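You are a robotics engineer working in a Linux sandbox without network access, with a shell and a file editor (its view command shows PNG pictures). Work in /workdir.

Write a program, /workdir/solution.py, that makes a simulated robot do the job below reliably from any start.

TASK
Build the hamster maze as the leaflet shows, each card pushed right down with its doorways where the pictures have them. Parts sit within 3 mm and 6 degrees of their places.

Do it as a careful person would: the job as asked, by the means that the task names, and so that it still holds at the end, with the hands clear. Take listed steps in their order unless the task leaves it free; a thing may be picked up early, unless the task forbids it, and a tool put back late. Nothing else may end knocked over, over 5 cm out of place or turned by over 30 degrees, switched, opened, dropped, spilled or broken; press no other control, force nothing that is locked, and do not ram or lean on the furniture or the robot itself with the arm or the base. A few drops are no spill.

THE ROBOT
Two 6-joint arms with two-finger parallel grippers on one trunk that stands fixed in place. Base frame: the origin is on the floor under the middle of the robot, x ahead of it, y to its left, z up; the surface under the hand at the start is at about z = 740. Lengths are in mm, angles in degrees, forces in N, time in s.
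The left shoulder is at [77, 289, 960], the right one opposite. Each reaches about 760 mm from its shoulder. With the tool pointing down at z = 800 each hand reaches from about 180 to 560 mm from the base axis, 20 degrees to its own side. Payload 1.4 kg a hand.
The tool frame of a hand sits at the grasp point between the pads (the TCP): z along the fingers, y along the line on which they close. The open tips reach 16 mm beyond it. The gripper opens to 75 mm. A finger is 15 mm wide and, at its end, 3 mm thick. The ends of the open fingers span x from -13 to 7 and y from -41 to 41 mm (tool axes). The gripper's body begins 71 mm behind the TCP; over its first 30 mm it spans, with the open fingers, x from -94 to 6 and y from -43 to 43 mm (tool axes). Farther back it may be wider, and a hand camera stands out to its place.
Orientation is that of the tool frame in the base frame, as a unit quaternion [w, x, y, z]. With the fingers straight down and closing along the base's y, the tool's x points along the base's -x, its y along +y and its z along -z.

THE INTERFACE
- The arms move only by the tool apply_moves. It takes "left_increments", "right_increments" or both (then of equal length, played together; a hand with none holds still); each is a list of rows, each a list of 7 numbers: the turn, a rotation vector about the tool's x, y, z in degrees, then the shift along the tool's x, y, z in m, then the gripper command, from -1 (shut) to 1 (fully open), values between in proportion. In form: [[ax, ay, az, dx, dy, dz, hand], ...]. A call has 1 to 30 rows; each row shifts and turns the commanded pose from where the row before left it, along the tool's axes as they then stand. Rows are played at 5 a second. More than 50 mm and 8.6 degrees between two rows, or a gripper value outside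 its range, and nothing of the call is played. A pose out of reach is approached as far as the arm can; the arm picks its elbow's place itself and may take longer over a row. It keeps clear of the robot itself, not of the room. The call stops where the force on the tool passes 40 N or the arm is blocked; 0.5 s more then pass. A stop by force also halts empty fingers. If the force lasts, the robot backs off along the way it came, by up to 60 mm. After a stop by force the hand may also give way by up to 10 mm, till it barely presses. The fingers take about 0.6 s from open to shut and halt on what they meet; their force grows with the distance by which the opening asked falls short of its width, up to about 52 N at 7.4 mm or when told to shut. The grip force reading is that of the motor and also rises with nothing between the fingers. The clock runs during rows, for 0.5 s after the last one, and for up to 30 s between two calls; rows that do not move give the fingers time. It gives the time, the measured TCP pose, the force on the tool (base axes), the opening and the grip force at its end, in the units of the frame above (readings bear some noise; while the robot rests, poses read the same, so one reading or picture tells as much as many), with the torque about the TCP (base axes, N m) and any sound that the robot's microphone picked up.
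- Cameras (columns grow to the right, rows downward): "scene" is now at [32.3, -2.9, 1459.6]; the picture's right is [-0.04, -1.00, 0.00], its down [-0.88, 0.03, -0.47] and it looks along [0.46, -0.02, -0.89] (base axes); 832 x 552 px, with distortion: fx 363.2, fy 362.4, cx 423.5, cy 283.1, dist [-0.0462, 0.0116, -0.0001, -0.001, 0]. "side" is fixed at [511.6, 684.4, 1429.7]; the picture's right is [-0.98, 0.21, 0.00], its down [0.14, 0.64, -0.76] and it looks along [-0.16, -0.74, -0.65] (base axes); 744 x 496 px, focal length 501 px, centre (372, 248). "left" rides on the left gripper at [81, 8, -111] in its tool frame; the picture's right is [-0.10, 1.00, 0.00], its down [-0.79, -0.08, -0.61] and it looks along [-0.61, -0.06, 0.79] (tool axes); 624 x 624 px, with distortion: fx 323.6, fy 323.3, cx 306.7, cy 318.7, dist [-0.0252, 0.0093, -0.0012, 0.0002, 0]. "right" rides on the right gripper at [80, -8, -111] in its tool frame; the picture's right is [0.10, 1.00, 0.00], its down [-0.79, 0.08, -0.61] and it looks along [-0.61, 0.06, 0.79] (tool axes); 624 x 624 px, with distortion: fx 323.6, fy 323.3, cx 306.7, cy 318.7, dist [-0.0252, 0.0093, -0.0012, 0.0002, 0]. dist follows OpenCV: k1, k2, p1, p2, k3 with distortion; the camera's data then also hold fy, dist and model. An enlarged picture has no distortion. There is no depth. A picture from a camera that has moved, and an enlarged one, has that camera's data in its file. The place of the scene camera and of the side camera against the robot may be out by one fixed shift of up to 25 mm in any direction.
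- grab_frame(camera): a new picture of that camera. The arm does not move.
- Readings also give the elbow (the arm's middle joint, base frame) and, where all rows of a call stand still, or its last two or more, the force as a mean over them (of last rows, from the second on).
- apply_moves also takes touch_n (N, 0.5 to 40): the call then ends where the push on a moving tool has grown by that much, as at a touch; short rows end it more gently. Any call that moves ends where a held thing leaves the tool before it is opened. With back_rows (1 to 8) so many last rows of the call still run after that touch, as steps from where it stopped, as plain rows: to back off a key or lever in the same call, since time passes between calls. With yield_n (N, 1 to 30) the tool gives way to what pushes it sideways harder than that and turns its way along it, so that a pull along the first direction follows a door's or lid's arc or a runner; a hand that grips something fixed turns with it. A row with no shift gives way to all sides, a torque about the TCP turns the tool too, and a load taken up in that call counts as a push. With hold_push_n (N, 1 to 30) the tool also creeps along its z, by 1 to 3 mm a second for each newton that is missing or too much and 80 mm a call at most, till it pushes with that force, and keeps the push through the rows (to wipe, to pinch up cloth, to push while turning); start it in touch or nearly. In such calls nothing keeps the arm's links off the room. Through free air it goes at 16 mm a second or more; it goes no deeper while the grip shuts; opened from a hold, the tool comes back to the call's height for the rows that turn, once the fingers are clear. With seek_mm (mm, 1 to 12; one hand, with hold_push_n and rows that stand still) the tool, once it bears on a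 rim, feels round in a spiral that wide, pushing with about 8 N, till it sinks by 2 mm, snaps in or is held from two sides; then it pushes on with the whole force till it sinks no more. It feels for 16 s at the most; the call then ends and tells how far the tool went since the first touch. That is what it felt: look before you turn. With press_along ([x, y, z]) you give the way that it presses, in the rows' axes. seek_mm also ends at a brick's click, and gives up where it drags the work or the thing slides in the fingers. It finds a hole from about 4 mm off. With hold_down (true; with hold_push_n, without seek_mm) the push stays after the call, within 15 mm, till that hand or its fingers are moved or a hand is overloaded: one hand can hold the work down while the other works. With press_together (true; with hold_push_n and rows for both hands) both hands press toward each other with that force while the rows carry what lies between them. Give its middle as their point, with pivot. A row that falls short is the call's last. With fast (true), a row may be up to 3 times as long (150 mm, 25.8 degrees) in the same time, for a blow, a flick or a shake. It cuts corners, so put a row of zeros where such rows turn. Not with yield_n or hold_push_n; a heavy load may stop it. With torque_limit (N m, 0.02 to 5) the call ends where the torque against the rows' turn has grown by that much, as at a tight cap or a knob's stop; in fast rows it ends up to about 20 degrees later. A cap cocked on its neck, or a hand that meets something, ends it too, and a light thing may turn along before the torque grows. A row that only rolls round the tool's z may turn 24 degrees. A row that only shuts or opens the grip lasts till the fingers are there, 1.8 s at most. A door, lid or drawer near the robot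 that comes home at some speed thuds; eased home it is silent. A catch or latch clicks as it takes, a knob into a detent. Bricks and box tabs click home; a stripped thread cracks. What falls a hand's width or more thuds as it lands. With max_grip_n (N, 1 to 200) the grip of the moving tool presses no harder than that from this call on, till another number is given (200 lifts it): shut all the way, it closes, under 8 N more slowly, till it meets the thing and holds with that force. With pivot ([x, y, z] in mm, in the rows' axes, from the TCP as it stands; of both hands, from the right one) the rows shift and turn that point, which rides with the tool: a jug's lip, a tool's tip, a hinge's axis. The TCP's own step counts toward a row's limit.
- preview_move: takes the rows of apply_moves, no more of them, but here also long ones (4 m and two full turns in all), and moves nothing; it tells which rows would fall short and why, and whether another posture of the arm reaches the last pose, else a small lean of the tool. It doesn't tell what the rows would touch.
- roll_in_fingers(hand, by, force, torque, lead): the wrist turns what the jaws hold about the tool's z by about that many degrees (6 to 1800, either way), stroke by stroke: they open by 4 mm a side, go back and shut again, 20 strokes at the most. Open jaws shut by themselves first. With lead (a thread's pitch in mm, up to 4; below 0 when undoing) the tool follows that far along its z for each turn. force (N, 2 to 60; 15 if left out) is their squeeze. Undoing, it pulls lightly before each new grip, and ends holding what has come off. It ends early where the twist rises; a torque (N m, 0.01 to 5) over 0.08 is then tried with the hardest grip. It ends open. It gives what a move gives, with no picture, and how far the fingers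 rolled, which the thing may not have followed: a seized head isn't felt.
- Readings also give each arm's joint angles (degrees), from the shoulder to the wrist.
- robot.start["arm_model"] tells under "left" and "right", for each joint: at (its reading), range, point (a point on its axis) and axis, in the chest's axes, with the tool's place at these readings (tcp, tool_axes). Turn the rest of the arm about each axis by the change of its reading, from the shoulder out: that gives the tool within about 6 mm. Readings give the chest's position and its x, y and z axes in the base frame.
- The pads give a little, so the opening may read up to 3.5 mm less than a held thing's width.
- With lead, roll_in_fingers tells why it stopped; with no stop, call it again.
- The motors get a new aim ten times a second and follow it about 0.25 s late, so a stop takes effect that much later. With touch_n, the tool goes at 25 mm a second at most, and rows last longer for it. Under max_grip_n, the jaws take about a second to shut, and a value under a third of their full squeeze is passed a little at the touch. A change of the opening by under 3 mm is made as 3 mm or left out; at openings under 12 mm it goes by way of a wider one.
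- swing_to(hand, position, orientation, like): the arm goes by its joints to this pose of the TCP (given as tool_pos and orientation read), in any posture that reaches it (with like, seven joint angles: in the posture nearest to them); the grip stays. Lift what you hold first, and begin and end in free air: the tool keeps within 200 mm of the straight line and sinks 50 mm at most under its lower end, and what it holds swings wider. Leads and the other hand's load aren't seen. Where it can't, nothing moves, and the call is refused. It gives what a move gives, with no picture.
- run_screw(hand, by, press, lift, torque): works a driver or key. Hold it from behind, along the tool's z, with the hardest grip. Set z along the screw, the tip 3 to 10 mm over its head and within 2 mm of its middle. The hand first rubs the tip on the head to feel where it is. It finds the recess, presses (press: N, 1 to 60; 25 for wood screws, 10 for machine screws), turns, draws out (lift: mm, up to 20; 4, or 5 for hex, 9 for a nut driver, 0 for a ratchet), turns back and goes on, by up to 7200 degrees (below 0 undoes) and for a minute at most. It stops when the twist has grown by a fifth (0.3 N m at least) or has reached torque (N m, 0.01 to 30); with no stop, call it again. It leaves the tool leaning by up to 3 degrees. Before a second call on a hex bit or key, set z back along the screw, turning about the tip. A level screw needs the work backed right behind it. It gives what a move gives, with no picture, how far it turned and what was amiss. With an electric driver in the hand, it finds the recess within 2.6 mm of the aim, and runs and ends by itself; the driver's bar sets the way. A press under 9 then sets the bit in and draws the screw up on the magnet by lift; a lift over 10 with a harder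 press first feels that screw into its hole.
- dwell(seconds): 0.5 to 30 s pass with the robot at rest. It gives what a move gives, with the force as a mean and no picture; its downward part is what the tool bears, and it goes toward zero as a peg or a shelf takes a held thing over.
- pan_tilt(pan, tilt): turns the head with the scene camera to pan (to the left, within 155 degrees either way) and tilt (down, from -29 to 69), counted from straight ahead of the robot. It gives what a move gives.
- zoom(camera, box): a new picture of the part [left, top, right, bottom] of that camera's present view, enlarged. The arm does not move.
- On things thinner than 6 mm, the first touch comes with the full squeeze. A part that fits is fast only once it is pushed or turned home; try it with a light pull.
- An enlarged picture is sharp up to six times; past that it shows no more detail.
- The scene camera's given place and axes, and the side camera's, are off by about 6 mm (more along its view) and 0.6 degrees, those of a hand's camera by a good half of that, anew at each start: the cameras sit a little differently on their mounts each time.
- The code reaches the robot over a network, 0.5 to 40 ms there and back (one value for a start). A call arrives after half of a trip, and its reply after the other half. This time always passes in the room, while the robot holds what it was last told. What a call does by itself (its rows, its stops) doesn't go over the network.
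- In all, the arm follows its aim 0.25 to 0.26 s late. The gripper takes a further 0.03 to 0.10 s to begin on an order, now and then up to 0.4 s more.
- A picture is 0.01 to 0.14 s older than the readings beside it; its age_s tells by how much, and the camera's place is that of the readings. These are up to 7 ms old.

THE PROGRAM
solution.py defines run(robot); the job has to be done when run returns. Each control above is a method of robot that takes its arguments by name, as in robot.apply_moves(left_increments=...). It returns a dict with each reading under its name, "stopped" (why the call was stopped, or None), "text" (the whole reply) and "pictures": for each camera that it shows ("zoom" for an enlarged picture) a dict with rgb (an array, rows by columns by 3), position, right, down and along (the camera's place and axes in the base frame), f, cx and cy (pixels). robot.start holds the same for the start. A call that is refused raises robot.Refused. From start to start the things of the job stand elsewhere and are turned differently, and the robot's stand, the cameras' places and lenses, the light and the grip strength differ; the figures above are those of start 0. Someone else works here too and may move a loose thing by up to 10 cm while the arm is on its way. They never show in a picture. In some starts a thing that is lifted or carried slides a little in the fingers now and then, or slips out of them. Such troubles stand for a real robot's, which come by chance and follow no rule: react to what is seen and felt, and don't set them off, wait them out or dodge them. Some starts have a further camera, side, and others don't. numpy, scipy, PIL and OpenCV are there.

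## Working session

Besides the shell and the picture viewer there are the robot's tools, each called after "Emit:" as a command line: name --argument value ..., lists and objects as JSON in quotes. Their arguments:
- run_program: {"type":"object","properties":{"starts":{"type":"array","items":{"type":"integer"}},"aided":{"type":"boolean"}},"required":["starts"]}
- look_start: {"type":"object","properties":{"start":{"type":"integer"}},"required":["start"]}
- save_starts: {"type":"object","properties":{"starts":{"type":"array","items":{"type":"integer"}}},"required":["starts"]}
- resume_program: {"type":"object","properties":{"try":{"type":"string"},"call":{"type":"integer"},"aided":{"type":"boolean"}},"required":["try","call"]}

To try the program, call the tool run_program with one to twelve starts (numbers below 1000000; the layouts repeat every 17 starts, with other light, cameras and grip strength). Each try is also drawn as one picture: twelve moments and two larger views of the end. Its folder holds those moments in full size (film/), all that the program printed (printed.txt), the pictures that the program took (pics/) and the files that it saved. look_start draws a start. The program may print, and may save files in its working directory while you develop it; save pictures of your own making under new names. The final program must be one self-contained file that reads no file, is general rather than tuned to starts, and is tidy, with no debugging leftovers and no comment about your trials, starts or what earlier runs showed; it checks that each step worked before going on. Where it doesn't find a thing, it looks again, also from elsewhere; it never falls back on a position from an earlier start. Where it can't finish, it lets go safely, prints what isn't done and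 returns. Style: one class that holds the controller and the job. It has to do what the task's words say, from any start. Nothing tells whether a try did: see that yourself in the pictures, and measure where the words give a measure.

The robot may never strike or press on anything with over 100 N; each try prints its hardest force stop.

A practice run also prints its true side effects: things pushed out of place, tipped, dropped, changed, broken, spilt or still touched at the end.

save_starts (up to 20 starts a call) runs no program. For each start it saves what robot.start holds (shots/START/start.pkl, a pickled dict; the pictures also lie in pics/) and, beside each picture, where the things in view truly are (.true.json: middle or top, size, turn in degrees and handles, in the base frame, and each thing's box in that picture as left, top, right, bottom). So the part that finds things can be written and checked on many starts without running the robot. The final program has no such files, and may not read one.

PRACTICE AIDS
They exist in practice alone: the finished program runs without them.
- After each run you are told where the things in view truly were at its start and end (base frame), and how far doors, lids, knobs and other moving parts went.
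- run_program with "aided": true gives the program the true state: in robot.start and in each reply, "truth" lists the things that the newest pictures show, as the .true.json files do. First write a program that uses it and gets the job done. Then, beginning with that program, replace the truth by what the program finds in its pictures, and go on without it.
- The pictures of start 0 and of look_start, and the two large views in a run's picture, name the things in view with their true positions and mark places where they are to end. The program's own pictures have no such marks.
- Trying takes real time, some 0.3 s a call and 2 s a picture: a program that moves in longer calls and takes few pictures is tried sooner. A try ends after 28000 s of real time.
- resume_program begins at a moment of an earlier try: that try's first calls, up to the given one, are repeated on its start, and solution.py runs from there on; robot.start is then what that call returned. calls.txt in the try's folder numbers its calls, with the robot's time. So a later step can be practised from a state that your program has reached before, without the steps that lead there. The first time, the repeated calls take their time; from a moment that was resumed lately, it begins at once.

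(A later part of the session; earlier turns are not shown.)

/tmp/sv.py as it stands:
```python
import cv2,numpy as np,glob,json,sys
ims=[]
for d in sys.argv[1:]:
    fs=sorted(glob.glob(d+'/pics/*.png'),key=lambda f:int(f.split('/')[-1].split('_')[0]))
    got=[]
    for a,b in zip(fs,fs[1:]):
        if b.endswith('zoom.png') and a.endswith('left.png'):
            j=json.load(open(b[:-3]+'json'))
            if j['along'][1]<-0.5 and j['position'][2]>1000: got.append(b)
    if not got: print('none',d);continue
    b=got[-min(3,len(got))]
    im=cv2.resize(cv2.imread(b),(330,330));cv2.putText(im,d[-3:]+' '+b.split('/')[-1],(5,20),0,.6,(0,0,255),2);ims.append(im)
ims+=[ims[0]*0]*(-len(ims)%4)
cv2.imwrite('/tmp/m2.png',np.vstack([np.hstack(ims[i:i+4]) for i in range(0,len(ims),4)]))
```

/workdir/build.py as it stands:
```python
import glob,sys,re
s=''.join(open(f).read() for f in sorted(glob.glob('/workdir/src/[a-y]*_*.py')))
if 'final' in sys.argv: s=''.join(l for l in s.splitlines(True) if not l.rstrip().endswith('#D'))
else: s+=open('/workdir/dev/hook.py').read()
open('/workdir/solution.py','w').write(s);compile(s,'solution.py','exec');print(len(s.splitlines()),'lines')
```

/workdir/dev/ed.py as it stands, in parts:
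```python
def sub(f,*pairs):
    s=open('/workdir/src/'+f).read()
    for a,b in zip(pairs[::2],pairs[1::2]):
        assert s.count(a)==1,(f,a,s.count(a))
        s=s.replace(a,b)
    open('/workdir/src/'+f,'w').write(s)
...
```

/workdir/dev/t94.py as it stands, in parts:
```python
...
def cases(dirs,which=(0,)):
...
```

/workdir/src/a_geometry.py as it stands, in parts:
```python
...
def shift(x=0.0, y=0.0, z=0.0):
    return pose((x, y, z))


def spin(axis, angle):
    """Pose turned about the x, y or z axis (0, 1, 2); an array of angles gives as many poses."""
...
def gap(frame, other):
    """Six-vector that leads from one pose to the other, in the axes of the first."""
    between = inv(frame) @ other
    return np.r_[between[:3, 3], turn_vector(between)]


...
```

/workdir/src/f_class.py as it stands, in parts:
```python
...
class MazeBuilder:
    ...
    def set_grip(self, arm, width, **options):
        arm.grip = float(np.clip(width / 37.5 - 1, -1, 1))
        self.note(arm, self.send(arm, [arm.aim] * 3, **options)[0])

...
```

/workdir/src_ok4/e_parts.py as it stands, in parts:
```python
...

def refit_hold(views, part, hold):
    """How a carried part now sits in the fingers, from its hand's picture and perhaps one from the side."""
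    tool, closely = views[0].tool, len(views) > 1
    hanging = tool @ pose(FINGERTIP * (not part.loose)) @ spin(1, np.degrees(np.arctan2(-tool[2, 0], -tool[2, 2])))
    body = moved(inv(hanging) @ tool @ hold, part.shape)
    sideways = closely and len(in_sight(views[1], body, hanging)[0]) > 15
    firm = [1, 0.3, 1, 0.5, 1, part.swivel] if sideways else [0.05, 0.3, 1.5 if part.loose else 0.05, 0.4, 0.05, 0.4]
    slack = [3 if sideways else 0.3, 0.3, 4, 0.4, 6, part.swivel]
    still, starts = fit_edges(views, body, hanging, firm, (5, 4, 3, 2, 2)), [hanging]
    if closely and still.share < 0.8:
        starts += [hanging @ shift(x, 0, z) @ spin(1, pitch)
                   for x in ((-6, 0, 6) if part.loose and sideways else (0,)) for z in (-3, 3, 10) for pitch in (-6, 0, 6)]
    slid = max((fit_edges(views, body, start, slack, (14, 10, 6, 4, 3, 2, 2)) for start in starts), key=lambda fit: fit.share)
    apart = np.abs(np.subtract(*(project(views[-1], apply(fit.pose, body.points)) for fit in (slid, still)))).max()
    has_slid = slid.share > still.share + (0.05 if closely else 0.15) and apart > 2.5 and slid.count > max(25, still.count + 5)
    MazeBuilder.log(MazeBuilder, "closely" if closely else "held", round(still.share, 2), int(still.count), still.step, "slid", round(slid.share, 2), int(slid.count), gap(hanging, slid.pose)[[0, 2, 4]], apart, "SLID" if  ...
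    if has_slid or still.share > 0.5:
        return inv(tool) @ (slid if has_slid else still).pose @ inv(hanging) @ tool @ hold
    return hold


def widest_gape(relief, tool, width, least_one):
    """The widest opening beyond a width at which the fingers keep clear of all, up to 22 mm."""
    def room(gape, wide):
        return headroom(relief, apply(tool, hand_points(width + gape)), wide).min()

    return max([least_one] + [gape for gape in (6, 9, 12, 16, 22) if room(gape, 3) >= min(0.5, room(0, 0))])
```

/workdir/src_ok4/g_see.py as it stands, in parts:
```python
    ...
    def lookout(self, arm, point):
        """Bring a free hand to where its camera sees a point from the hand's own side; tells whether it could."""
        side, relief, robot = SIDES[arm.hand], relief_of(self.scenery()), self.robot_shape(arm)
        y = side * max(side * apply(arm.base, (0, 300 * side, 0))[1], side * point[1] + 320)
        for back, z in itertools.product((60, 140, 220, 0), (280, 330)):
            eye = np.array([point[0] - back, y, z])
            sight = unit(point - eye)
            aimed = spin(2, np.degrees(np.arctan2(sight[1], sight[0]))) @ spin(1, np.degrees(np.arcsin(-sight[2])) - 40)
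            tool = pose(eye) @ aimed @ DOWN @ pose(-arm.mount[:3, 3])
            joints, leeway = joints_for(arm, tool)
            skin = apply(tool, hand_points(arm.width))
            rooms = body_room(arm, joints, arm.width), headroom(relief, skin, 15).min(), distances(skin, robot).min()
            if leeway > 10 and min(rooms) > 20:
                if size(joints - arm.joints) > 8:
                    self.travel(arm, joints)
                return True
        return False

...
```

View /tmp/m2.png

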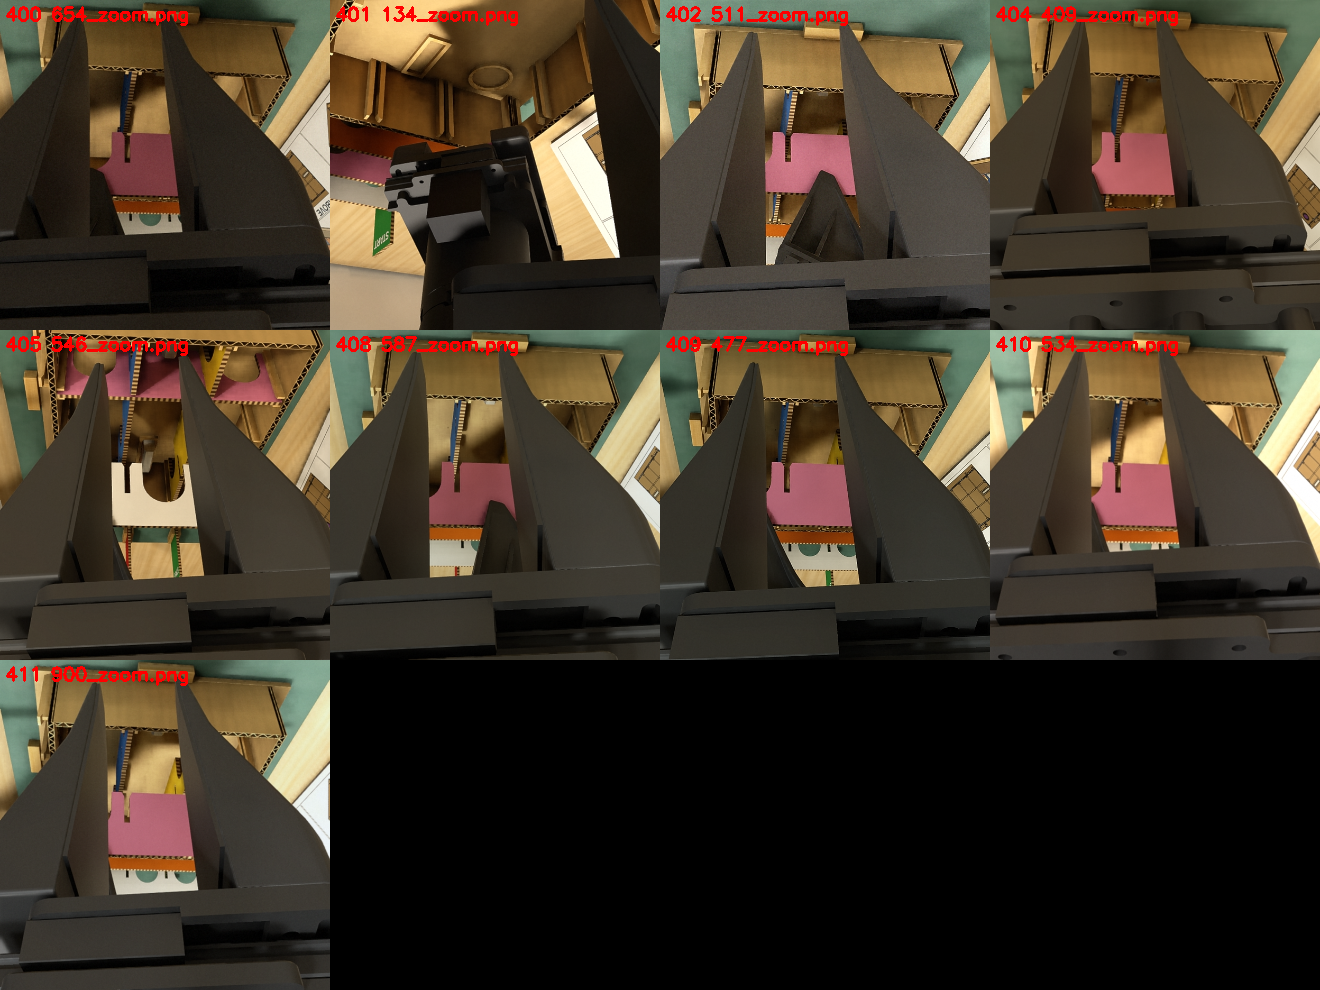

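```bash
cd /workdir; grep -ln "refit_hold" dev/*.py; for f in $(grep -ln "refit_hold" dev/t9*.py dev/t8*.py | tail -2); do echo "## $f"; cat $f | cut -c1-260; done; sed -n '/^def fit_edges/,/^def /p' src/c_vision.py; cat dev/lib.py | cut -c1-200
```

```text
dev/t74.py
dev/t95.py
## dev/t95.py
import sys;B=sys.argv[1:];sys.argv=sys.argv[:1]
exec(open('/workdir/dev/t94.py').read())
def shrink(v,k):
    w=Bag(**vars(v));w.rgb=cv2.resize(v.rgb,None,fx=k,fy=k,interpolation=cv2.INTER_AREA);k=w.rgb.shape[1]/v.rgb.shape[1]
    w.rgb=w.rgb+np.random.default_rng(0).normal(size=w.rgb.shape).astype(np.float32)*2
    w.smooth=cv2.GaussianBlur(w.rgb,(0,0),.7);w.focal=v.focal*k;w.centre=(v.centre+.5)*k-.5;w.maps={};return w
L=[];MazeBuilder.log=lambda s,*a:L.append(a)
ims=[]
for c in cases(sorted(glob.glob('/workdir/runs/04[12]*'))):
    t=c.views[0].tool;mid=lambda h:apply(t@h,c.part.middle);sc=scale_at(c.views[1],mid(c.hold));s='%-8s sc %.1f'%(c.name,sc)
    ref=c.true if c.true is not None else mid(c.hold)
    if c.true is not None: s+=' start %s'%(mid(c.hold)-ref)[:2]
    for k in (1,2.5/sc):
        side=shrink(c.views[1],k) if k<1 else c.views[1]
        h=refit_hold([c.views[0],side],c.part,c.hold);a=L[-1];s+=' | %.2f %d %.2f %d %s %s'%(a[1],a[2],a[5],a[6],a[-1] or '    ',mid(h)-ref)
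    print(s,'T' if c.true is not None else '')
    if c.name in B: ims+=[crop(v,c.part.shape,t@h,c.part.middle,k,200,c.name) for v,k in zip((c.views[0],side),(3.5,2.5))]
if ims: sheet(ims,4)
def fit_edges(views, body, start, spread, reaches, pivot=(0, 0, 0), limit=1500):
    """Fit a shape's pose to the edges in pictures.

    spread is the doubt about the starting pose (three shifts, three turns about the pivot, in the shape's
    axes), and reaches are the search widths in pixels, round by round. Gives the pose, the share and
    number of edge samples that were found in place, whether too few were in sight, and the doubt that is left.
    """
    anchor, step = start @ pose(pivot), np.zeros(6)
    prior = np.diag(1 / np.square(spread))
    frame, seen, last = start, [], np.full(6, np.inf)
    for reach in reaches:
        if np.abs(step - last).max() > 1:
            seen, last = [in_sight(view, body, frame, limit) for view in views], step.copy()
        slopes, misses, weights = [np.zeros((0, 6))], [np.zeros(0)], [np.zeros(0)]
        trials = [anchor @ nudge(step + 0.01 * axis) @ inv(pose(pivot)) for axis in np.eye(6)]
        for view, (points, runs) in zip(views, seen):
            if len(points):
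                spots, normals = traces(view, frame, points, runs)
                offsets, clear = find_steps(view, spots, normals, reach)
                moves = np.array([project(view, apply(trial, points)) - spots for trial in trials])
                slopes.append(np.einsum("knj,nj->nk", moves, normals) / 0.01)
                misses.append(offsets)
                weights.append(clear)
        slopes, misses, weights = np.vstack(slopes), np.concatenate(misses), np.concatenate(weights)
        change, scale = np.zeros(6), max(0.5, reach / 4)
        for width in (3 * scale, 2 * scale, scale, scale):
            trust = weights / (1 + ((misses - slopes @ change) / width)**2)**2 / (2 * scale)**2
            normal = slopes.T @ (slopes * trust[:, None]) + prior
            change = np.linalg.solve(normal, slopes.T @ (trust * misses) - prior @ step)
        step = step + change
        frame = anchor @ nudge(step) @ inv(pose(pivot))
    found = np.minimum(1, 2 * weights) * (np.abs(misses - slopes @ change) < reaches[-1] / 2)
    return Bag(pose=frame, share=found.sum() / max(1, len(found)), count=found.sum(), blind=len(found) < 25, step=step,
               doubt=np.sqrt(np.diag(np.linalg.inv(normal))))


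def edge_maps(view, width):
import glob,pickle,json,time,sys
_s=''.join(open(_f).read() for _f in sorted(glob.glob('/workdir/src/[a-y]*_*.py')));open('/tmp/all.py','w').write(_s);exec(compile(_s,'/tmp/all.py','exec'))
np.set_printoptions(precision=2,suppress=True,linewidth=190)
def loadpic(path):
    path=path.replace('.png','').replace('.json','')
    d=json.load(open(path+'.json'));d['rgb']=cv2.imread(path+'.png')[:,:,::-1].copy()
    return d
LAY=[(373,-40),(373,60),(473,10),(423,10),(373,-40),(473,60),(473,110),(423,10),(373,60),(523,-40),(373,110),(473,-40),(373,160),(423,60),(423,110),(423,160),(423,160)]
def overlay(view,body,frame,im=None,col=(255,0,255),k=1):
    if im is None: im=cv2.resize(view.rgb[:,:,::-1].astype(np.uint8),None,fx=k,fy=k,interpolation=cv2.INTER_CUBIC)
    P,T=in_sight(view,body,frame,9999)
    if len(P):
      for a,b in zip(project(view,apply(frame,P-T*.7)),project(view,apply(frame,P+T*.7))): cv2.line(im,tuple((((a+.5)*k-.5)*16).astype(int)),tuple((((b+.5)*k-.5)*16).astype(int)),col,1,16,4)
    return im
def sheet(ims,n,path='/tmp/a.png',w=None):
    if w: ims=[cv2.resize(i,(w,round(w*ims[0].shape[0]/ims[0].shape[1])),interpolation=cv2.INTER_AREA) for i in ims]
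    ims=list(ims)+[np.zeros_like(ims[0])]*(-len(ims)%n)
    cv2.imwrite(path,np.vstack([np.hstack(ims[i:i+n]) for i in range(0,len(ims),n)]))
def rpose(r,h):
    q=r[h+'_orientation'];return pose(r[h+'_tool_pos'],Rotation.from_quat([*q[1:],q[0]]).as_matrix())
def fullkit():
    L=[maze_shape(),board_shape()]
    for y,d in((190,(-93,31,93)),(252,(-93,-31,93))): L.append(moved(shift(15,y),card_shape(121,56,d,(-62,0,62))))
    for y,d in((-180,(-62,)),(-232,(-62,62)),(-284,(0,62))): L.append(moved(shift(35,y),card_shape(90,56,d,(),(-31,31))))
    for x in(0,75): L.append(moved(shift(x,-345)@spin(2,-90),card_shape(24,76)))
    L.append(moved(shift(100,345)@spin(2,-90),flag_shape()))
    return joined(L)
def coarse(v,K,F,pivot):
    eye=v.camera
    g=np.arange(-7.5,7.6,1.25)
    tr=[eye@nudge(np.array([0,0,0,a,b,c]))@inv(eye)@F for a in g for b in g for c in np.arange(-6,6.1,2)]
    rk=rank_poses(v,K,F,tr,5);best=None;used=[]
    for T in rk:
        if any(np.abs(gap(T,U)[3:]).max()<1.5 for U in used): continue
        used.append(T)
        f=fit_edges([v],K,T,[15,15,15,3,3,3],[14,10,7,5,3,2,2],apply(inv(F),pivot),700)
        if best is None or f.share>best.share: best=f;best.n=len(used)
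        if len(used)>=5 or best.share>.6: break
    return best
def load_data(run):
    D=pickle.load(open(run+'/data.pkl','rb'));fs=sorted((f for f in glob.glob(run+'/pics/*.png') if '/000_' not in f),key=lambda f:int(f.split('/')[-1].split('_')[0]))
    n=int(run.split('start')[1]);cx,cy=LAY[n%17]
    for t in D['things']: t['p']=np.array(t['centre'])-[cx,cy,757]
    for v in D['views']:
        v['file']=fs[v['pic']-1]
    D['n']=n;D['room']=Bag(**D['room']);return D
def data_view(v):
    w=make_view(loadpic(v['file']));w.camera=v['camera'];w.screen=Bag(**v['screen']);return w
DATA=sorted(glob.glob('/workdir/runs/01[34]_start*'))
class Run:
    def __init__(s,name):
        s.dir=sorted(glob.glob('/workdir/runs/*_start'+name))[-1] if not name.startswith('runs') else '/workdir/'+name
        s.K,s.T=pickle.load(open(s.dir+'/log.pkl','rb'))[:2];fs=sorted((f for f in glob.glob(s.dir+'/pics/*.png') if '/000_' not in f),key=lambda f:int(f.split('/')[-1].split('_')[0]))
        s.files=dict(zip([int(l.split()[0]) for l in open(s.dir+'/calls.txt') if l.split()[-1] in('grab_frame','zoom')],fs))
    def view(s,n,without=None):
        """the picture of call n (look or hand zoom) with corrected camera; screen = hand + scenery"""
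        n=min(s.files,key=lambda m:abs(m-n));k=[k for k in s.K if k['n']<=n][-1];base=make_view(loadpic(s.files[k['n']]));v=make_view(loadpic(s.files[n]))
        v.camera=k['camera']@inv(base.given)@v.given;v.k=k;parts=kit_parts();v.parts=parts;v.n=n
        v.scen=solid(joined([maze_shape(),board_shape()]+[moved(P,p.shape) for i,(p,P) in enumerate(zip(parts,k['poses'])) if P is not None and i!=without and i!=k['held']]))
        v.screen=joined([moved(k['tool'],hand_shape(k['width'])),v.scen]);return v
def crop(v,body,frame,mid,k=2,r=200,label=''):
    im=overlay(v,body,frame,k=k,col=(0,255,0));c=(project(v,apply(frame,mid))*k).astype(int);im=np.pad(im,((r,r),(r,r),(0,0)));im=im[c[1]:c[1]+2*r,c[0]:c[0]+2*r].copy();cv2.putText(im,label,(5,22),0,.
```

```bash
cd /workdir; cat dev/t94.py | cut -c1-300; ls -d runs/04[3-7]*/log.pkl | wc -l
```

```text
import sys;A=sys.argv[1:]
exec(open('/workdir/dev/lib.py').read())
MazeBuilder.log=lambda *a:None
def cases(dirs,which=(0,)):
    for d in dirs:
        try: R=Run(d[len('/workdir/'):])
        except Exception: continue
        lines=open(d+'/log.txt').read().split('\n')
        for i,k in enumerate(R.K):
            if k.get('side') and k['part'] in which:
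                hs=[q for q in R.K[:i] if q['held']==k['part'] and not q.get('side')]
                if not hs or k['n']-hs[-1]['n']>14: continue
                h=hs[-1];part=kit_parts()[k['part']];v=R.view(h['n']);v.tool=h['tool']
                side=make_view(loadpic(R.files[k['n']]));side.camera=k['camera'];side.screen=Bag(**k['screen'])
                nxt=[q for q in R.K[i+1:] if q['held']==k['part']][:1]
                true=None
                tl=[l for l in lines if l.split()[:3]==[str(k['n']),'TRUE','held']]
                if tl and nxt: true=apply(h['tool']@nxt[0]['hold'],part.middle)+np.array(tl[0].split('[')[1].split(']')[0].split(),float)
                yield Bag(name=d.split('start')[1]+':'+str(k['n']),part=part,views=[v,side],hold=h['hold'],after=nxt[0]['hold'] if nxt else None,true=true)
if A:
    ims=[]
    for c in cases(sorted(glob.glob('/workdir/runs/04[12]*'))):
        if c.name in A:
            P=c.views[0].tool@c.hold
            ims+=[crop(v,c.part.shape,P,c.part.middle,k,200,c.name) for v,k in zip(c.views,(3.5,1.2))]
    sheet(ims,4)
19
```

```bash
cd /workdir; cat > dev/t96.py <<'E'
import sys;B=sys.argv[1:];sys.argv=sys.argv[:1]
exec(open('/workdir/dev/t94.py').read())
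src=open('/workdir/src/e_parts.py').read();src=src[src.index('def refit_hold'):src.index('def widest_gape')]
exec(src.replace('refit_hold','refit_new').replace('if part.loose and sideways','if sideways'))
cv2.setNumThreads(1)
out=[]
for c in cases([sorted(glob.glob('/workdir/runs/04[3-7]*'))[int(b)] for b in B],range(3,11)):
    t=c.views[0].tool;base=refit_hold(c.views,c.part,c.hold)
    row=[c.name,c.part.name]
    for dx in (0,9,-11):
        h=c.hold@shift(dx)
        row+=[[round(float(x),1) for x in gap(base,f(c.views,c.part,h))[[0,2,4]]] for f in (refit_hold,refit_new)]
    print(*row,flush=True)
E
n=$(ls -d runs/04[3-7]* | wc -l); echo $n; nproc; seq 0 $((n-1)) | OMP_NUM_THREADS=1 OPENBLAS_NUM_THREADS=1 timeout 550 xargs -P $(nproc) -n 1 python3 dev/t96.py > /tmp/o96.txt 2>/tmp/e96.txt; wc -l /tmp/o96.txt; tail -3 /tmp/e96.txt; head -5 /tmp/o96.txt
```

```text
32
2
121 /tmp/o96.txt
211:379 blue card [0.0, 0.0, 0.0] [0.0, 0.0, 0.0] [0.0, -0.1, 0.0] [0.0, -0.1, 0.0] [-11.7, 0.8, 0.2] [-0.0, -0.1, 0.0]
210:353 blue card [0.0, 0.0, 0.0] [0.0, 0.0, 0.0] [9.9, 0.0, -0.0] [-0.0, -0.0, 0.0] [-9.9, -0.1, 0.0] [-0.0, -0.0, 0.0]
211:447 yellow card [0.0, 0.0, 0.0] [0.0, 0.0, 0.0] [0.0, -0.0, 0.0] [0.0, -0.0, 0.0] [-11.4, 0.8, 0.2] [-0.0, -0.0, 0.0]
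211:509 pink card [0.0, 0.0, 0.0] [0.0, 0.0, 0.0] [9.9, 0.2, -0.1] [-0.1, -0.1, 0.3] [-10.5, 0.1, -0.1] [-0.0, -0.0, 0.0]
210:414 yellow card [0.0, 0.0, 0.0] [0.0, 0.0, 0.0] [7.1, -0.0, 0.0] [0.0, -0.0, -0.0] [-10.0, -0.0, 0.0] [-0.0, -0.0, -0.0]
```

```bash
cd /workdir; python3 - <<'E'
import re,numpy as np,collections
S=collections.defaultdict(list)
for l in open('/tmp/o96.txt'):
    v=np.array([eval(x) for x in re.findall(r'\[.*?\]',l)]);kind=l.split('[')[0].split()[-1]
    S[kind].append(np.abs(v).max(1)>1.5)
    if np.abs(v[1]).max()>0.3: print('differs unshifted:',l)
for k,v in S.items(): print(k,len(v),'wrong old/new at 0, +9, -11:',np.sum(v,0))
E
```

```text
card 66 wrong old/new at 0, +9, -11: [ 0  0 56  1 66  4]
gate 41 wrong old/new at 0, +9, -11: [ 0  0 40  5 41 17]
flag 14 wrong old/new at 0, +9, -11: [ 0  0 14  8 14  9]
```

```bash
cd /workdir; cp -r src src_ok5; cat > /tmp/e2.py <<'E'
exec(open('dev/ed.py').read())
sub('e_parts.py','''        starts += [hanging @ shift(x, 0, z) @ spin(1, pitch)
                   for x in ((-6, 0, 6) if part.loose and sideways else (0,)) for z in (-3, 3, 10) for pitch in (-6, 0, 6)]
''','''        starts += [hanging @ shift(x, 0, z) @ spin(1, pitch)
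                   for x in ((-6, 0, 6) if sideways else (0,)) for z in (-3, 3, 10) for pitch in (-6, 0, 6)]
''')
sub('g_see.py','''        """Bring a free hand to where its camera sees a point from the hand's own side; tells whether it could."""
''','''        """Bring a free hand to where it sees a point from its own side, between its open fingers; tells whether it could."""
        if arm.width < 70:
            self.set_grip(arm, 75)
''')
E
python3 /tmp/e2.py; python3 dev/mk.py dev/full.py
```

```text
2102 lines
```

Emit:
run_program --starts '[411,412,413,414,415,416]' --aided true

```text
start 411: the program ran to its end; ended at 1280 s after 817 calls; force stops 0; side effects: none; picture: runs/054_start411/film.png
truly, at the start (base frame, mm): striped hurdle middle [283.0, 306.0, 766.0], turned -61.0 degrees; striped hurdle middle [413.0, 229.0, 766.0], turned -27.0 degrees; purple treat cup middle [374.0, 418.0, 751.0], turned 50.0 degrees; blue maze card middle [438.0, 200.0, 785.0], turned 0.0 degrees; yellow maze card middle [438.0, 262.0, 785.0], turned 0.0 degrees; pink maze card middle [458.0, -222.0, 785.0], turned 0.0 degrees; white maze card middle [458.0, -274.0, 785.0], turned 0.0 degrees; orange maze card middle [458.0, -170.0, 785.0], turned 0.0 degrees; green start gate middle [498.0, -335.0, 795.0], turned -90.0 degrees; red goal gate middle [423.0, -335.0, 795.0], turned -90.0 degrees; black maze flag middle [523.0, 337.0, 814.0], turned -90.0 degrees
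truly, at the end (base frame, mm): striped hurdle middle [424.0, 103.0, 772.0], turned 90.0 degrees; striped hurdle middle [424.0, -83.0, 772.0], turned 90.0 degrees; purple treat cup middle [486.0, -84.0, 774.0], turned -177.0 degrees; blue maze card middle [392.0, 10.0, 791.0], turned -90.0 degrees; yellow maze card middle [454.0, 10.0, 791.0], turned -90.0 degrees; pink maze card middle [423.0, 73.0, 791.0], turned 0.0 degrees; white maze card middle [423.0, 11.0, 791.0], turned 0.0 degrees; orange maze card middle [422.0, -52.0, 791.0], turned 0.0 degrees; green start gate middle [325.0, 103.0, 801.0], turned -90.0 degrees; red goal gate middle [522.0, -83.0, 801.0], turned -90.0 degrees; black maze flag middle [529.0, -39.0, 821.0], turned -87.0 degrees
The maze is built.
real 1892 cpu 226 {'apply_moves': 906, 'dwell': 413, 'grab_frame': 130, 'pan_tilt': 17, 'zoom': 42, 'swing_to': 75}

start 412: the program ran to its end; ended at 1110 s after 748 calls; force stops 0; side effects: none; picture: runs/054_start412/film.png
truly, at the start (base frame, mm): striped hurdle middle [275.0, 342.0, 766.0], turned 81.0 degrees; striped hurdle middle [416.0, 337.0, 766.0], turned -152.0 degrees; purple treat cup middle [372.0, 273.0, 768.0], turned 89.0 degrees; blue maze card middle [388.0, 150.0, 785.0], turned 0.0 degrees; yellow maze card middle [388.0, 212.0, 785.0], turned 0.0 degrees; pink maze card middle [408.0, -272.0, 785.0], turned 0.0 degrees; white maze card middle [408.0, -324.0, 785.0], turned 0.0 degrees; orange maze card middle [408.0, -220.0, 785.0], turned 0.0 degrees; green start gate middle [448.0, -385.0, 795.0], turned -90.0 degrees; red goal gate middle [373.0, -385.0, 795.0], turned -90.0 degrees; black maze flag middle [473.0, 286.0, 814.0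], turned -90.0 degrees; maze base middle [373.0, -40.0, 788.0], turned -90.0 degrees; hamster maze kit board middle [373.0, -40.0, 758.0], turned -90.0 degrees; hamster maze leaflet middle [655.0, 40.0, 873.0], turned -93.0 degrees
truly, at the end (base frame, mm): striped hurdle middle [373.0, -132.0, 772.0], turned -90.0 degrees; striped hurdle middle [373.0, 54.0, 772.0], turned 89.0 degrees; purple treat cup middle [435.0, -132.0, 774.0], turned 101.0 degrees; blue maze card middle [342.0, -40.0, 791.0], turned -90.0 degrees; yellow maze card middle [404.0, -40.0, 791.0], turned -90.0 degrees; pink maze card middle [372.0, 22.0, 791.0], turned 0.0 degrees; white maze card middle [373.0, -40.0, 791.0], turned 0.0 degrees; orange maze card middle [373.0, -102.0, 791.0], turned 0.0 degrees; green start gate middle [274.0, 53.0, 801.0], turned -90.0 degrees; red goal gate middle [472.0, -133.0, 801.0], turned -90.0 degrees; black maze flag middle [479.0, -89.0, 820.0], turned -88.0 degrees
The maze is built.
real 1522 cpu 121 {'apply_moves': 750, 'dwell': 367, 'grab_frame': 112, 'pan_tilt': 14, 'zoom': 36, 'swing_to': 69}

start 413: the program ran to its end; ended at 1304 s after 849 calls; force stops 0; side effects: none; picture: runs/054_start413/film.png
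truly, at the start (base frame, mm): striped hurdle middle [635.0, 414.0, 746.0], turned 89.0 degrees; striped hurdle middle [426.0, 378.0, 766.0], turned -172.0 degrees; purple treat cup middle [561.0, 470.0, 751.0], turned -175.0 degrees; blue maze card middle [488.0, 250.0, 785.0], turned 0.0 degrees; yellow maze card middle [488.0, 312.0, 785.0], turned 0.0 degrees; pink maze card middle [508.0, -172.0, 785.0], turned 0.0 degrees; white maze card middle [508.0, -224.0, 785.0], turned 0.0 degrees; orange maze card middle [508.0, -120.0, 785.0], turned 0.0 degrees; green start gate middle [548.0, -285.0, 795.0], turned -90.0 degrees; red goal gate middle [473.0, -285.0, 795.0], turned -90.0 degrees; black maze flag middle [573.0, 387.0, 814.0], turned -90.0 degrees; maze base middle [473.0, 60.0, 788.0], turned -90.0 degrees; hamster maze kit board middle [473.0, 60.0, 758.0], turned -90.0 degrees
truly, at the end (base frame, mm): striped hurdle middle [473.0, 154.0, 772.0], turned -90.0 degrees; striped hurdle middle [472.0, -33.0, 772.0], turned 90.0 degrees; purple treat cup middle [536.0, -34.0, 774.0], turned -156.0 degrees; blue maze card middle [441.0, 60.0, 791.0], turned -90.0 degrees; yellow maze card middle [503.0, 60.0, 791.0], turned -90.0 degrees; pink maze card middle [473.0, 122.0, 791.0], turned 0.0 degrees; white maze card middle [473.0, 60.0, 791.0], turned 0.0 degrees; orange maze card middle [472.0, -2.0, 791.0], turned 0.0 degrees; green start gate middle [375.0, 153.0, 801.0], turned -90.0 degrees; red goal gate middle [571.0, -33.0, 801.0], turned -90.0 degrees; black maze flag middle [577.0, 11.0, 820.0], turned -91.0 degrees
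The maze is built.
real 1932 cpu 228 {'apply_moves': 926, 'dwell': 414, 'grab_frame': 130, 'pan_tilt': 17, 'zoom': 61, 'swing_to': 83}

start 414: the program ran to its end; ended at 1274 s after 816 calls; force stops 0; side effects: none; picture: runs/054_start414/film.png
truly, at the start (base frame, mm): striped hurdle middle [455.0, 425.0, 766.0], turned -56.0 degrees; striped hurdle middle [492.0, 491.0, 766.0], turned 157.0 degrees; purple treat cup middle [300.0, 469.0, 755.0], turned 88.0 degrees; blue maze card middle [488.0, 300.0, 785.0], turned 0.0 degrees; yellow maze card middle [488.0, 362.0, 785.0], turned 0.0 degrees; pink maze card middle [508.0, -122.0, 785.0], turned 0.0 degrees; white maze card middle [508.0, -174.0, 785.0], turned 0.0 degrees; orange maze card middle [508.0, -70.0, 785.0], turned 0.0 degrees; green start gate middle [548.0, -235.0, 795.0], turned -90.0 degrees; red goal gate middle [473.0, -235.0, 795.0], turned -90.0 degrees; black maze flag middle [573.0, 437.0, 814.0], turned -90.0 degrees
truly, at the end (base frame, mm): striped hurdle middle [473.0, 16.0, 772.0], turned -90.0 degrees; striped hurdle middle [473.0, 203.0, 772.0], turned 90.0 degrees; purple treat cup middle [536.0, 16.0, 774.0], turned -150.0 degrees; blue maze card middle [442.0, 110.0, 791.0], turned -90.0 degrees; yellow maze card middle [504.0, 110.0, 791.0], turned -90.0 degrees; pink maze card middle [473.0, 172.0, 791.0], turned 0.0 degrees; white maze card middle [473.0, 110.0, 791.0], turned 0.0 degrees; orange maze card middle [474.0, 48.0, 791.0], turned 0.0 degrees; green start gate middle [375.0, 203.0, 801.0], turned -90.0 degrees; red goal gate middle [571.0, 17.0, 801.0], turned -90.0 degrees; black maze flag middle [578.0, 60.0, 820.0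], turned -91.0 degrees
The maze is built.
real 1904 cpu 261 {'apply_moves': 881, 'dwell': 395, 'grab_frame': 125, 'pan_tilt': 20, 'zoom': 48, 'swing_to': 102}

start 415: the program ran to its end; ended at 1539 s after 959 calls; force stops 0; side effects: none; picture: runs/054_start415/film.png
truly, at the start (base frame, mm): striped hurdle middle [331.0, 346.0, 766.0], turned -107.0 degrees; striped hurdle middle [259.0, 38.0, 746.0], turned 104.0 degrees; purple treat cup middle [456.0, 429.0, 755.0], turned -5.0 degrees; blue maze card middle [438.0, 200.0, 785.0], turned 0.0 degrees; yellow maze card middle [438.0, 262.0, 785.0], turned 0.0 degrees; pink maze card middle [458.0, -222.0, 785.0], turned 0.0 degrees; white maze card middle [458.0, -274.0, 785.0], turned 0.0 degrees; orange maze card middle [458.0, -170.0, 785.0], turned 0.0 degrees; green start gate middle [498.0, -335.0, 795.0], turned -90.0 degrees; red goal gate middle [423.0, -335.0, 795.0], turned -90.0 degrees; black maze flag middle [523.0, 337.0, 814.0], turned -90.0 degrees
truly, at the end (base frame, mm): striped hurdle middle [423.0, 103.0, 772.0], turned 90.0 degrees; striped hurdle middle [423.0, -83.0, 772.0], turned 90.0 degrees; purple treat cup middle [484.0, -84.0, 774.0], turned 46.0 degrees; blue maze card middle [392.0, 10.0, 791.0], turned -90.0 degrees; yellow maze card middle [454.0, 10.0, 791.0], turned -90.0 degrees; pink maze card middle [423.0, 72.0, 791.0], turned 0.0 degrees; white maze card middle [423.0, 10.0, 791.0], turned 0.0 degrees; orange maze card middle [422.0, -52.0, 791.0], turned 0.0 degrees; green start gate middle [325.0, 103.0, 801.0], turned -90.0 degrees; red goal gate middle [522.0, -83.0, 801.0], turned -90.0 degrees; black maze flag middle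 [529.0, -40.0, 820.0], turned -89.0 degrees
Trying anew, as the purple cup has turned too far in the fingers
The maze is built.
real 2232 cpu 291 {'apply_moves': 1104, 'dwell': 462, 'grab_frame': 142, 'pan_tilt': 19, 'zoom': 56, 'swing_to': 85}

start 416: the program ran to its end; ended at 1482 s after 929 calls; force stops 0; side effects: none; picture: runs/054_start416/film.png
truly, at the start (base frame, mm): striped hurdle middle [391.0, 406.0, 766.0], turned -110.0 degrees; striped hurdle middle [205.0, 143.0, 746.0], turned 64.0 degrees; purple treat cup middle [206.0, 304.0, 755.0], turned -91.0 degrees; blue maze card middle [388.0, 250.0, 785.0], turned 0.0 degrees; yellow maze card middle [388.0, 312.0, 785.0], turned 0.0 degrees; pink maze card middle [408.0, -172.0, 785.0], turned 0.0 degrees; white maze card middle [408.0, -224.0, 785.0], turned 0.0 degrees; orange maze card middle [408.0, -120.0, 785.0], turned 0.0 degrees; green start gate middle [448.0, -285.0, 795.0], turned -90.0 degrees; red goal gate middle [373.0, -285.0, 795.0], turned -90.0 degrees; black maze flag middle [473.0, 387.0, 814.0], turned -90.0 degrees; maze base middle [373.0, 60.0, 788.0], turned -90.0 degrees; hamster maze kit board middle [373.0, 60.0, 758.0], turned -90.0 degrees
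truly, at the end (base frame, mm): striped hurdle middle [374.0, 153.0, 772.0], turned 90.0 degrees; striped hurdle middle [373.0, -33.0, 772.0], turned 90.0 degrees; purple treat cup middle [436.0, -34.0, 774.0], turned 18.0 degrees; blue maze card middle [342.0, 60.0, 791.0], turned -90.0 degrees; yellow maze card middle [404.0, 60.0, 791.0], turned -90.0 degrees; pink maze card middle [373.0, 122.0, 791.0], turned 0.0 degrees; white maze card middle [373.0, 60.0, 791.0], turned 0.0 degrees; orange maze card middle [372.0, -2.0, 791.0], turned 0.0 degrees; green start gate middle [275.0, 153.0, 801.0], turned -90.0 degrees; red goal gate middle [471.0, -33.0, 801.0], turned -90.0 degrees; black maze flag middle [478.0, 11.0, 820.0], turned -89.0 degrees
The maze is built.
real 2120 cpu 290 {'apply_moves': 1005, 'dwell': 433, 'grab_frame': 142, 'pan_tilt': 26, 'zoom': 56, 'swing_to': 90}
```

```bash
cd /workdir; for s in 411 412 413 414 415 416; do echo "== $s"; ./Q $s | cut -c1-150 | tr '\n' '|' | sed 's/ True//g; s/ card//g'; echo; ./L $s | awk '$2=="PICK"{p=$3} $2=="side"&&$4!="scene"{sv=$4" "$5" "$6} $2=="closely"&&(p=="pink"||p=="white"||p=="orange"){print "    ",p,sv,"closely",$3,$4,$5,$7}' | head -3; done; cd runs; python3 /tmp/sv.py 054_start4*
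```

```text
== 411
|26 purple cup left 11.3 set|78 purple cup right 4.2 IN 0.28|147 right hurdle left 13.8 set|186 right hurdle right 2.3 IN 0.12|252 left hurdle left 3.2 IN 0.44|309 blue left 1.6 IN |366 yellow left 2.3 IN |423 pink right 3.2 IN |486 white right 1.9 IN |551 orange right 1.6 IN |611 green gate right 3.5 IN |680 red gate right 4.5 IN |747 flag left 9.2 IN |
     pink left 0.76 577 closely 0.9 261 [0.07 -0.18
     white left 0.72 563 closely 0.81 223 [0.48 0.76
     orange left 0.72 391 closely 0.91 243 [0.71 1.01
== 412
|26 purple cup left 10.1 IN 0.5|99 right hurdle left 5.0 IN 0.39|176 left hurdle left 2.5 IN 0.48|231 blue left 1.5 IN |296 yellow left 2.0 IN |363 pink right 1.6 IN |431 white right 1.4 IN |494 orange right 1.3 IN |564 green gate right 2.3 IN |626 red gate right 2.5 IN |688 flag left 6.6 IN |
     pink left 0.82 677 closely 0.86 228 [-0.22 -0.13
     white left 0.79 644 closely 0.88 219 [0.74 0.4
     orange left 0.84 504 closely 0.91 231 [0.68 0.73
== 413
|28 purple cup left 11.9 SLID@57 IN 0.45|87 right hurdle left 4.5 IN 0.64|155 left hurdle left 30.3 set|208 left hurdle left 16.0 set|260 left hurdle left 2.1 IN 0.48|312 blue left 1.7 IN |375 yellow left 2.6 IN |434 pink right 9.1 IN |500 white right 4.7 IN |563 orange right 2.8 IN |621 green gate right 8.9 IN |704 red gate right 9.3 IN |774 flag left 12.6 IN |
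     pink left 0.82 677 closely 0.82 200 [0.25 0.02
     white left 0.85 712 closely 0.89 198 [0.72 0.42
     orange left 0.81 480 closely 0.91 254 [-0.2 -0.06
== 414
|37 purple cup left 15.7 set|74 purple cup left 8.6 IN 0.54|133 right hurdle left 3.9 IN 0.33|204 left hurdle left 6.7 IN 0.46|267 blue left 1.6 IN |336 yellow left 2.0 IN |405 pink left 7.8 IN |481 white right 7.7 IN |552 orange right 4.5 IN |605 green gate right 11.0 SLID@630 IN |669 red gate right 10.5 IN |739 flag left 15.2 IN |
     pink right 0.75 729 closely 0.69 200 [1.28 -0.86
     white left 0.74 527 closely 0.8 195 [0.51 -0.08
     orange left 0.76 454 closely 0.83 192 [0.43 0.01
== 415
|26 purple cup left 15.8 set|71 purple cup left 8.8 SLID@98|   !!  98 SETBACK the purple cup has turned too far in the fingers| SLID@106 set set set|125 purple cup right 4.1 IN|   !!  178 SHORT right None ["right hand out of reach, approached as far as the arm can: row 1 (row 1: the arm can't take that pose from this posture;| 0.35|189 right hurdle right 31.5 set|250 right hurdle right 17.9 set|306 right hurdle right 2.3 IN 0.22|367 left hurdle left 2.0 IN 0.35|418 blue left 1.6 IN |478 yellow left 2.2 IN |552 pink right 3.8 IN |634 white right 2.2 IN |693 orange right 1.8 IN |752 green gate right 4.2 IN |814 red gate right 4.8 IN |889 flag left 8.3 IN |
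     pink left 0.83 564 closely 0.87 251 [-0.29 -0.06
     white left 0.73 498 closely 0.92 259 [0.35 0.73
     orange left 0.81 412 closely 0.87 237 [-0.45 0.12
== 416
|31 purple cup left 26.3 SLID@57 set|74 purple cup left 8.7 SLID@104 IN 0.33|146 right hurdle right 41.1 set|213 right hurdle right 18.6 set|256 right hurdle right 3.7 IN 0.1|324 left hurdle left 1.8 IN 0.23|381 blue left 1.3 IN |442 yellow left 1.4 IN |506 pink right 4.5 SLID@530 IN |567 white right 2.0 IN |637 orange right 1.6 IN |698 green gate right 3.7 IN |769 red gate right 4.3 C@819 IN |859 flag left 3.4 IN |
     pink left 0.83 611 closely 0.67 195 [0.28 -0.01
     white left 0.82 652 closely 0.9 259 [0.17 -0.08
     orange left 0.83 479 closely 0.9 239 [0.6 0.76
```

View /tmp/m2.png

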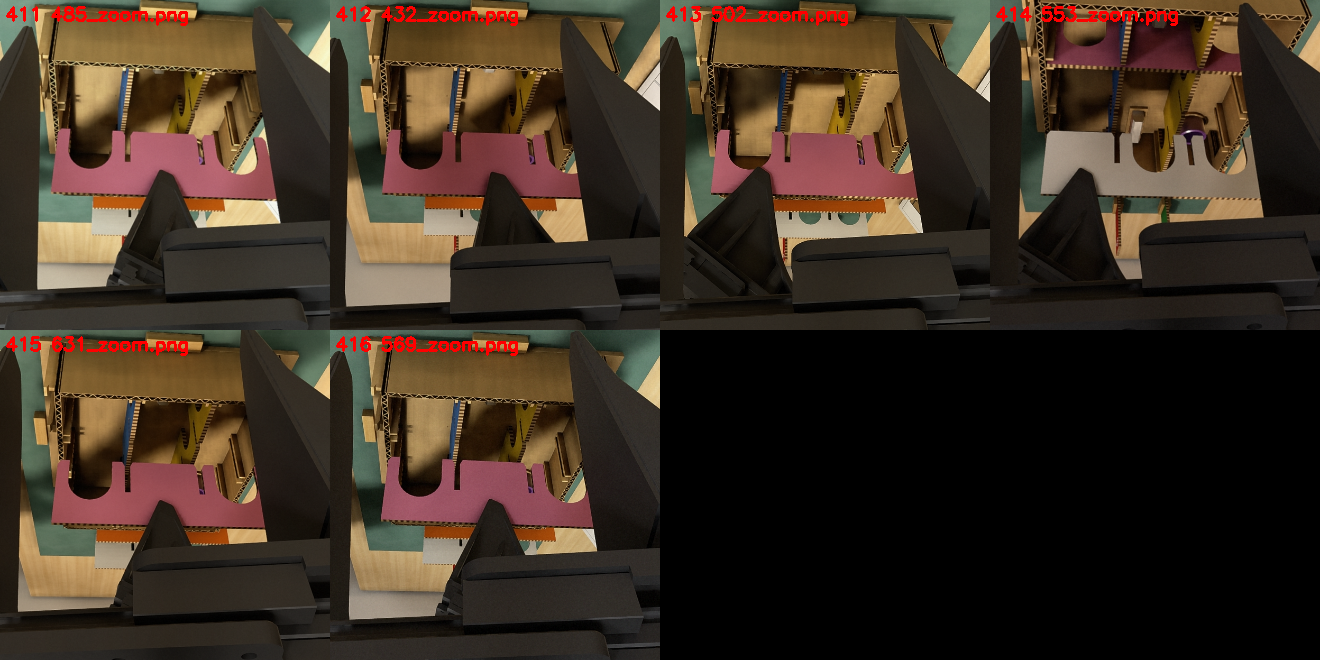

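```bash
cd /workdir; python3 build.py final; cp solution.py final_candidate_4.py; md5sum solution.py; awk 'length>130{print FILENAME": "FNR": "length}' solution.py; grep -n "#D\|self.log\|STEPS\|open(" solution.py; diff final_candidate_3.py solution.py
```

```text
2014 lines
bdd21a8efbf96fcaba51111e3b80fd91  solution.py
1186c1186
<                    for x in ((-6, 0, 6) if part.loose and sideways else (0,)) for z in (-3, 3, 10) for pitch in (-6, 0, 6)]
---
>                    for x in ((-6, 0, 6) if sideways else (0,)) for z in (-3, 3, 10) for pitch in (-6, 0, 6)]
1672c1672,1674
<         """Bring a free hand to where its camera sees a point from the hand's own side; tells whether it could."""
---
>         """Bring a free hand to where it sees a point from its own side, between its open fingers; tells whether it could."""
>         if arm.width < 70:
>             self.set_grip(arm, 75)
```

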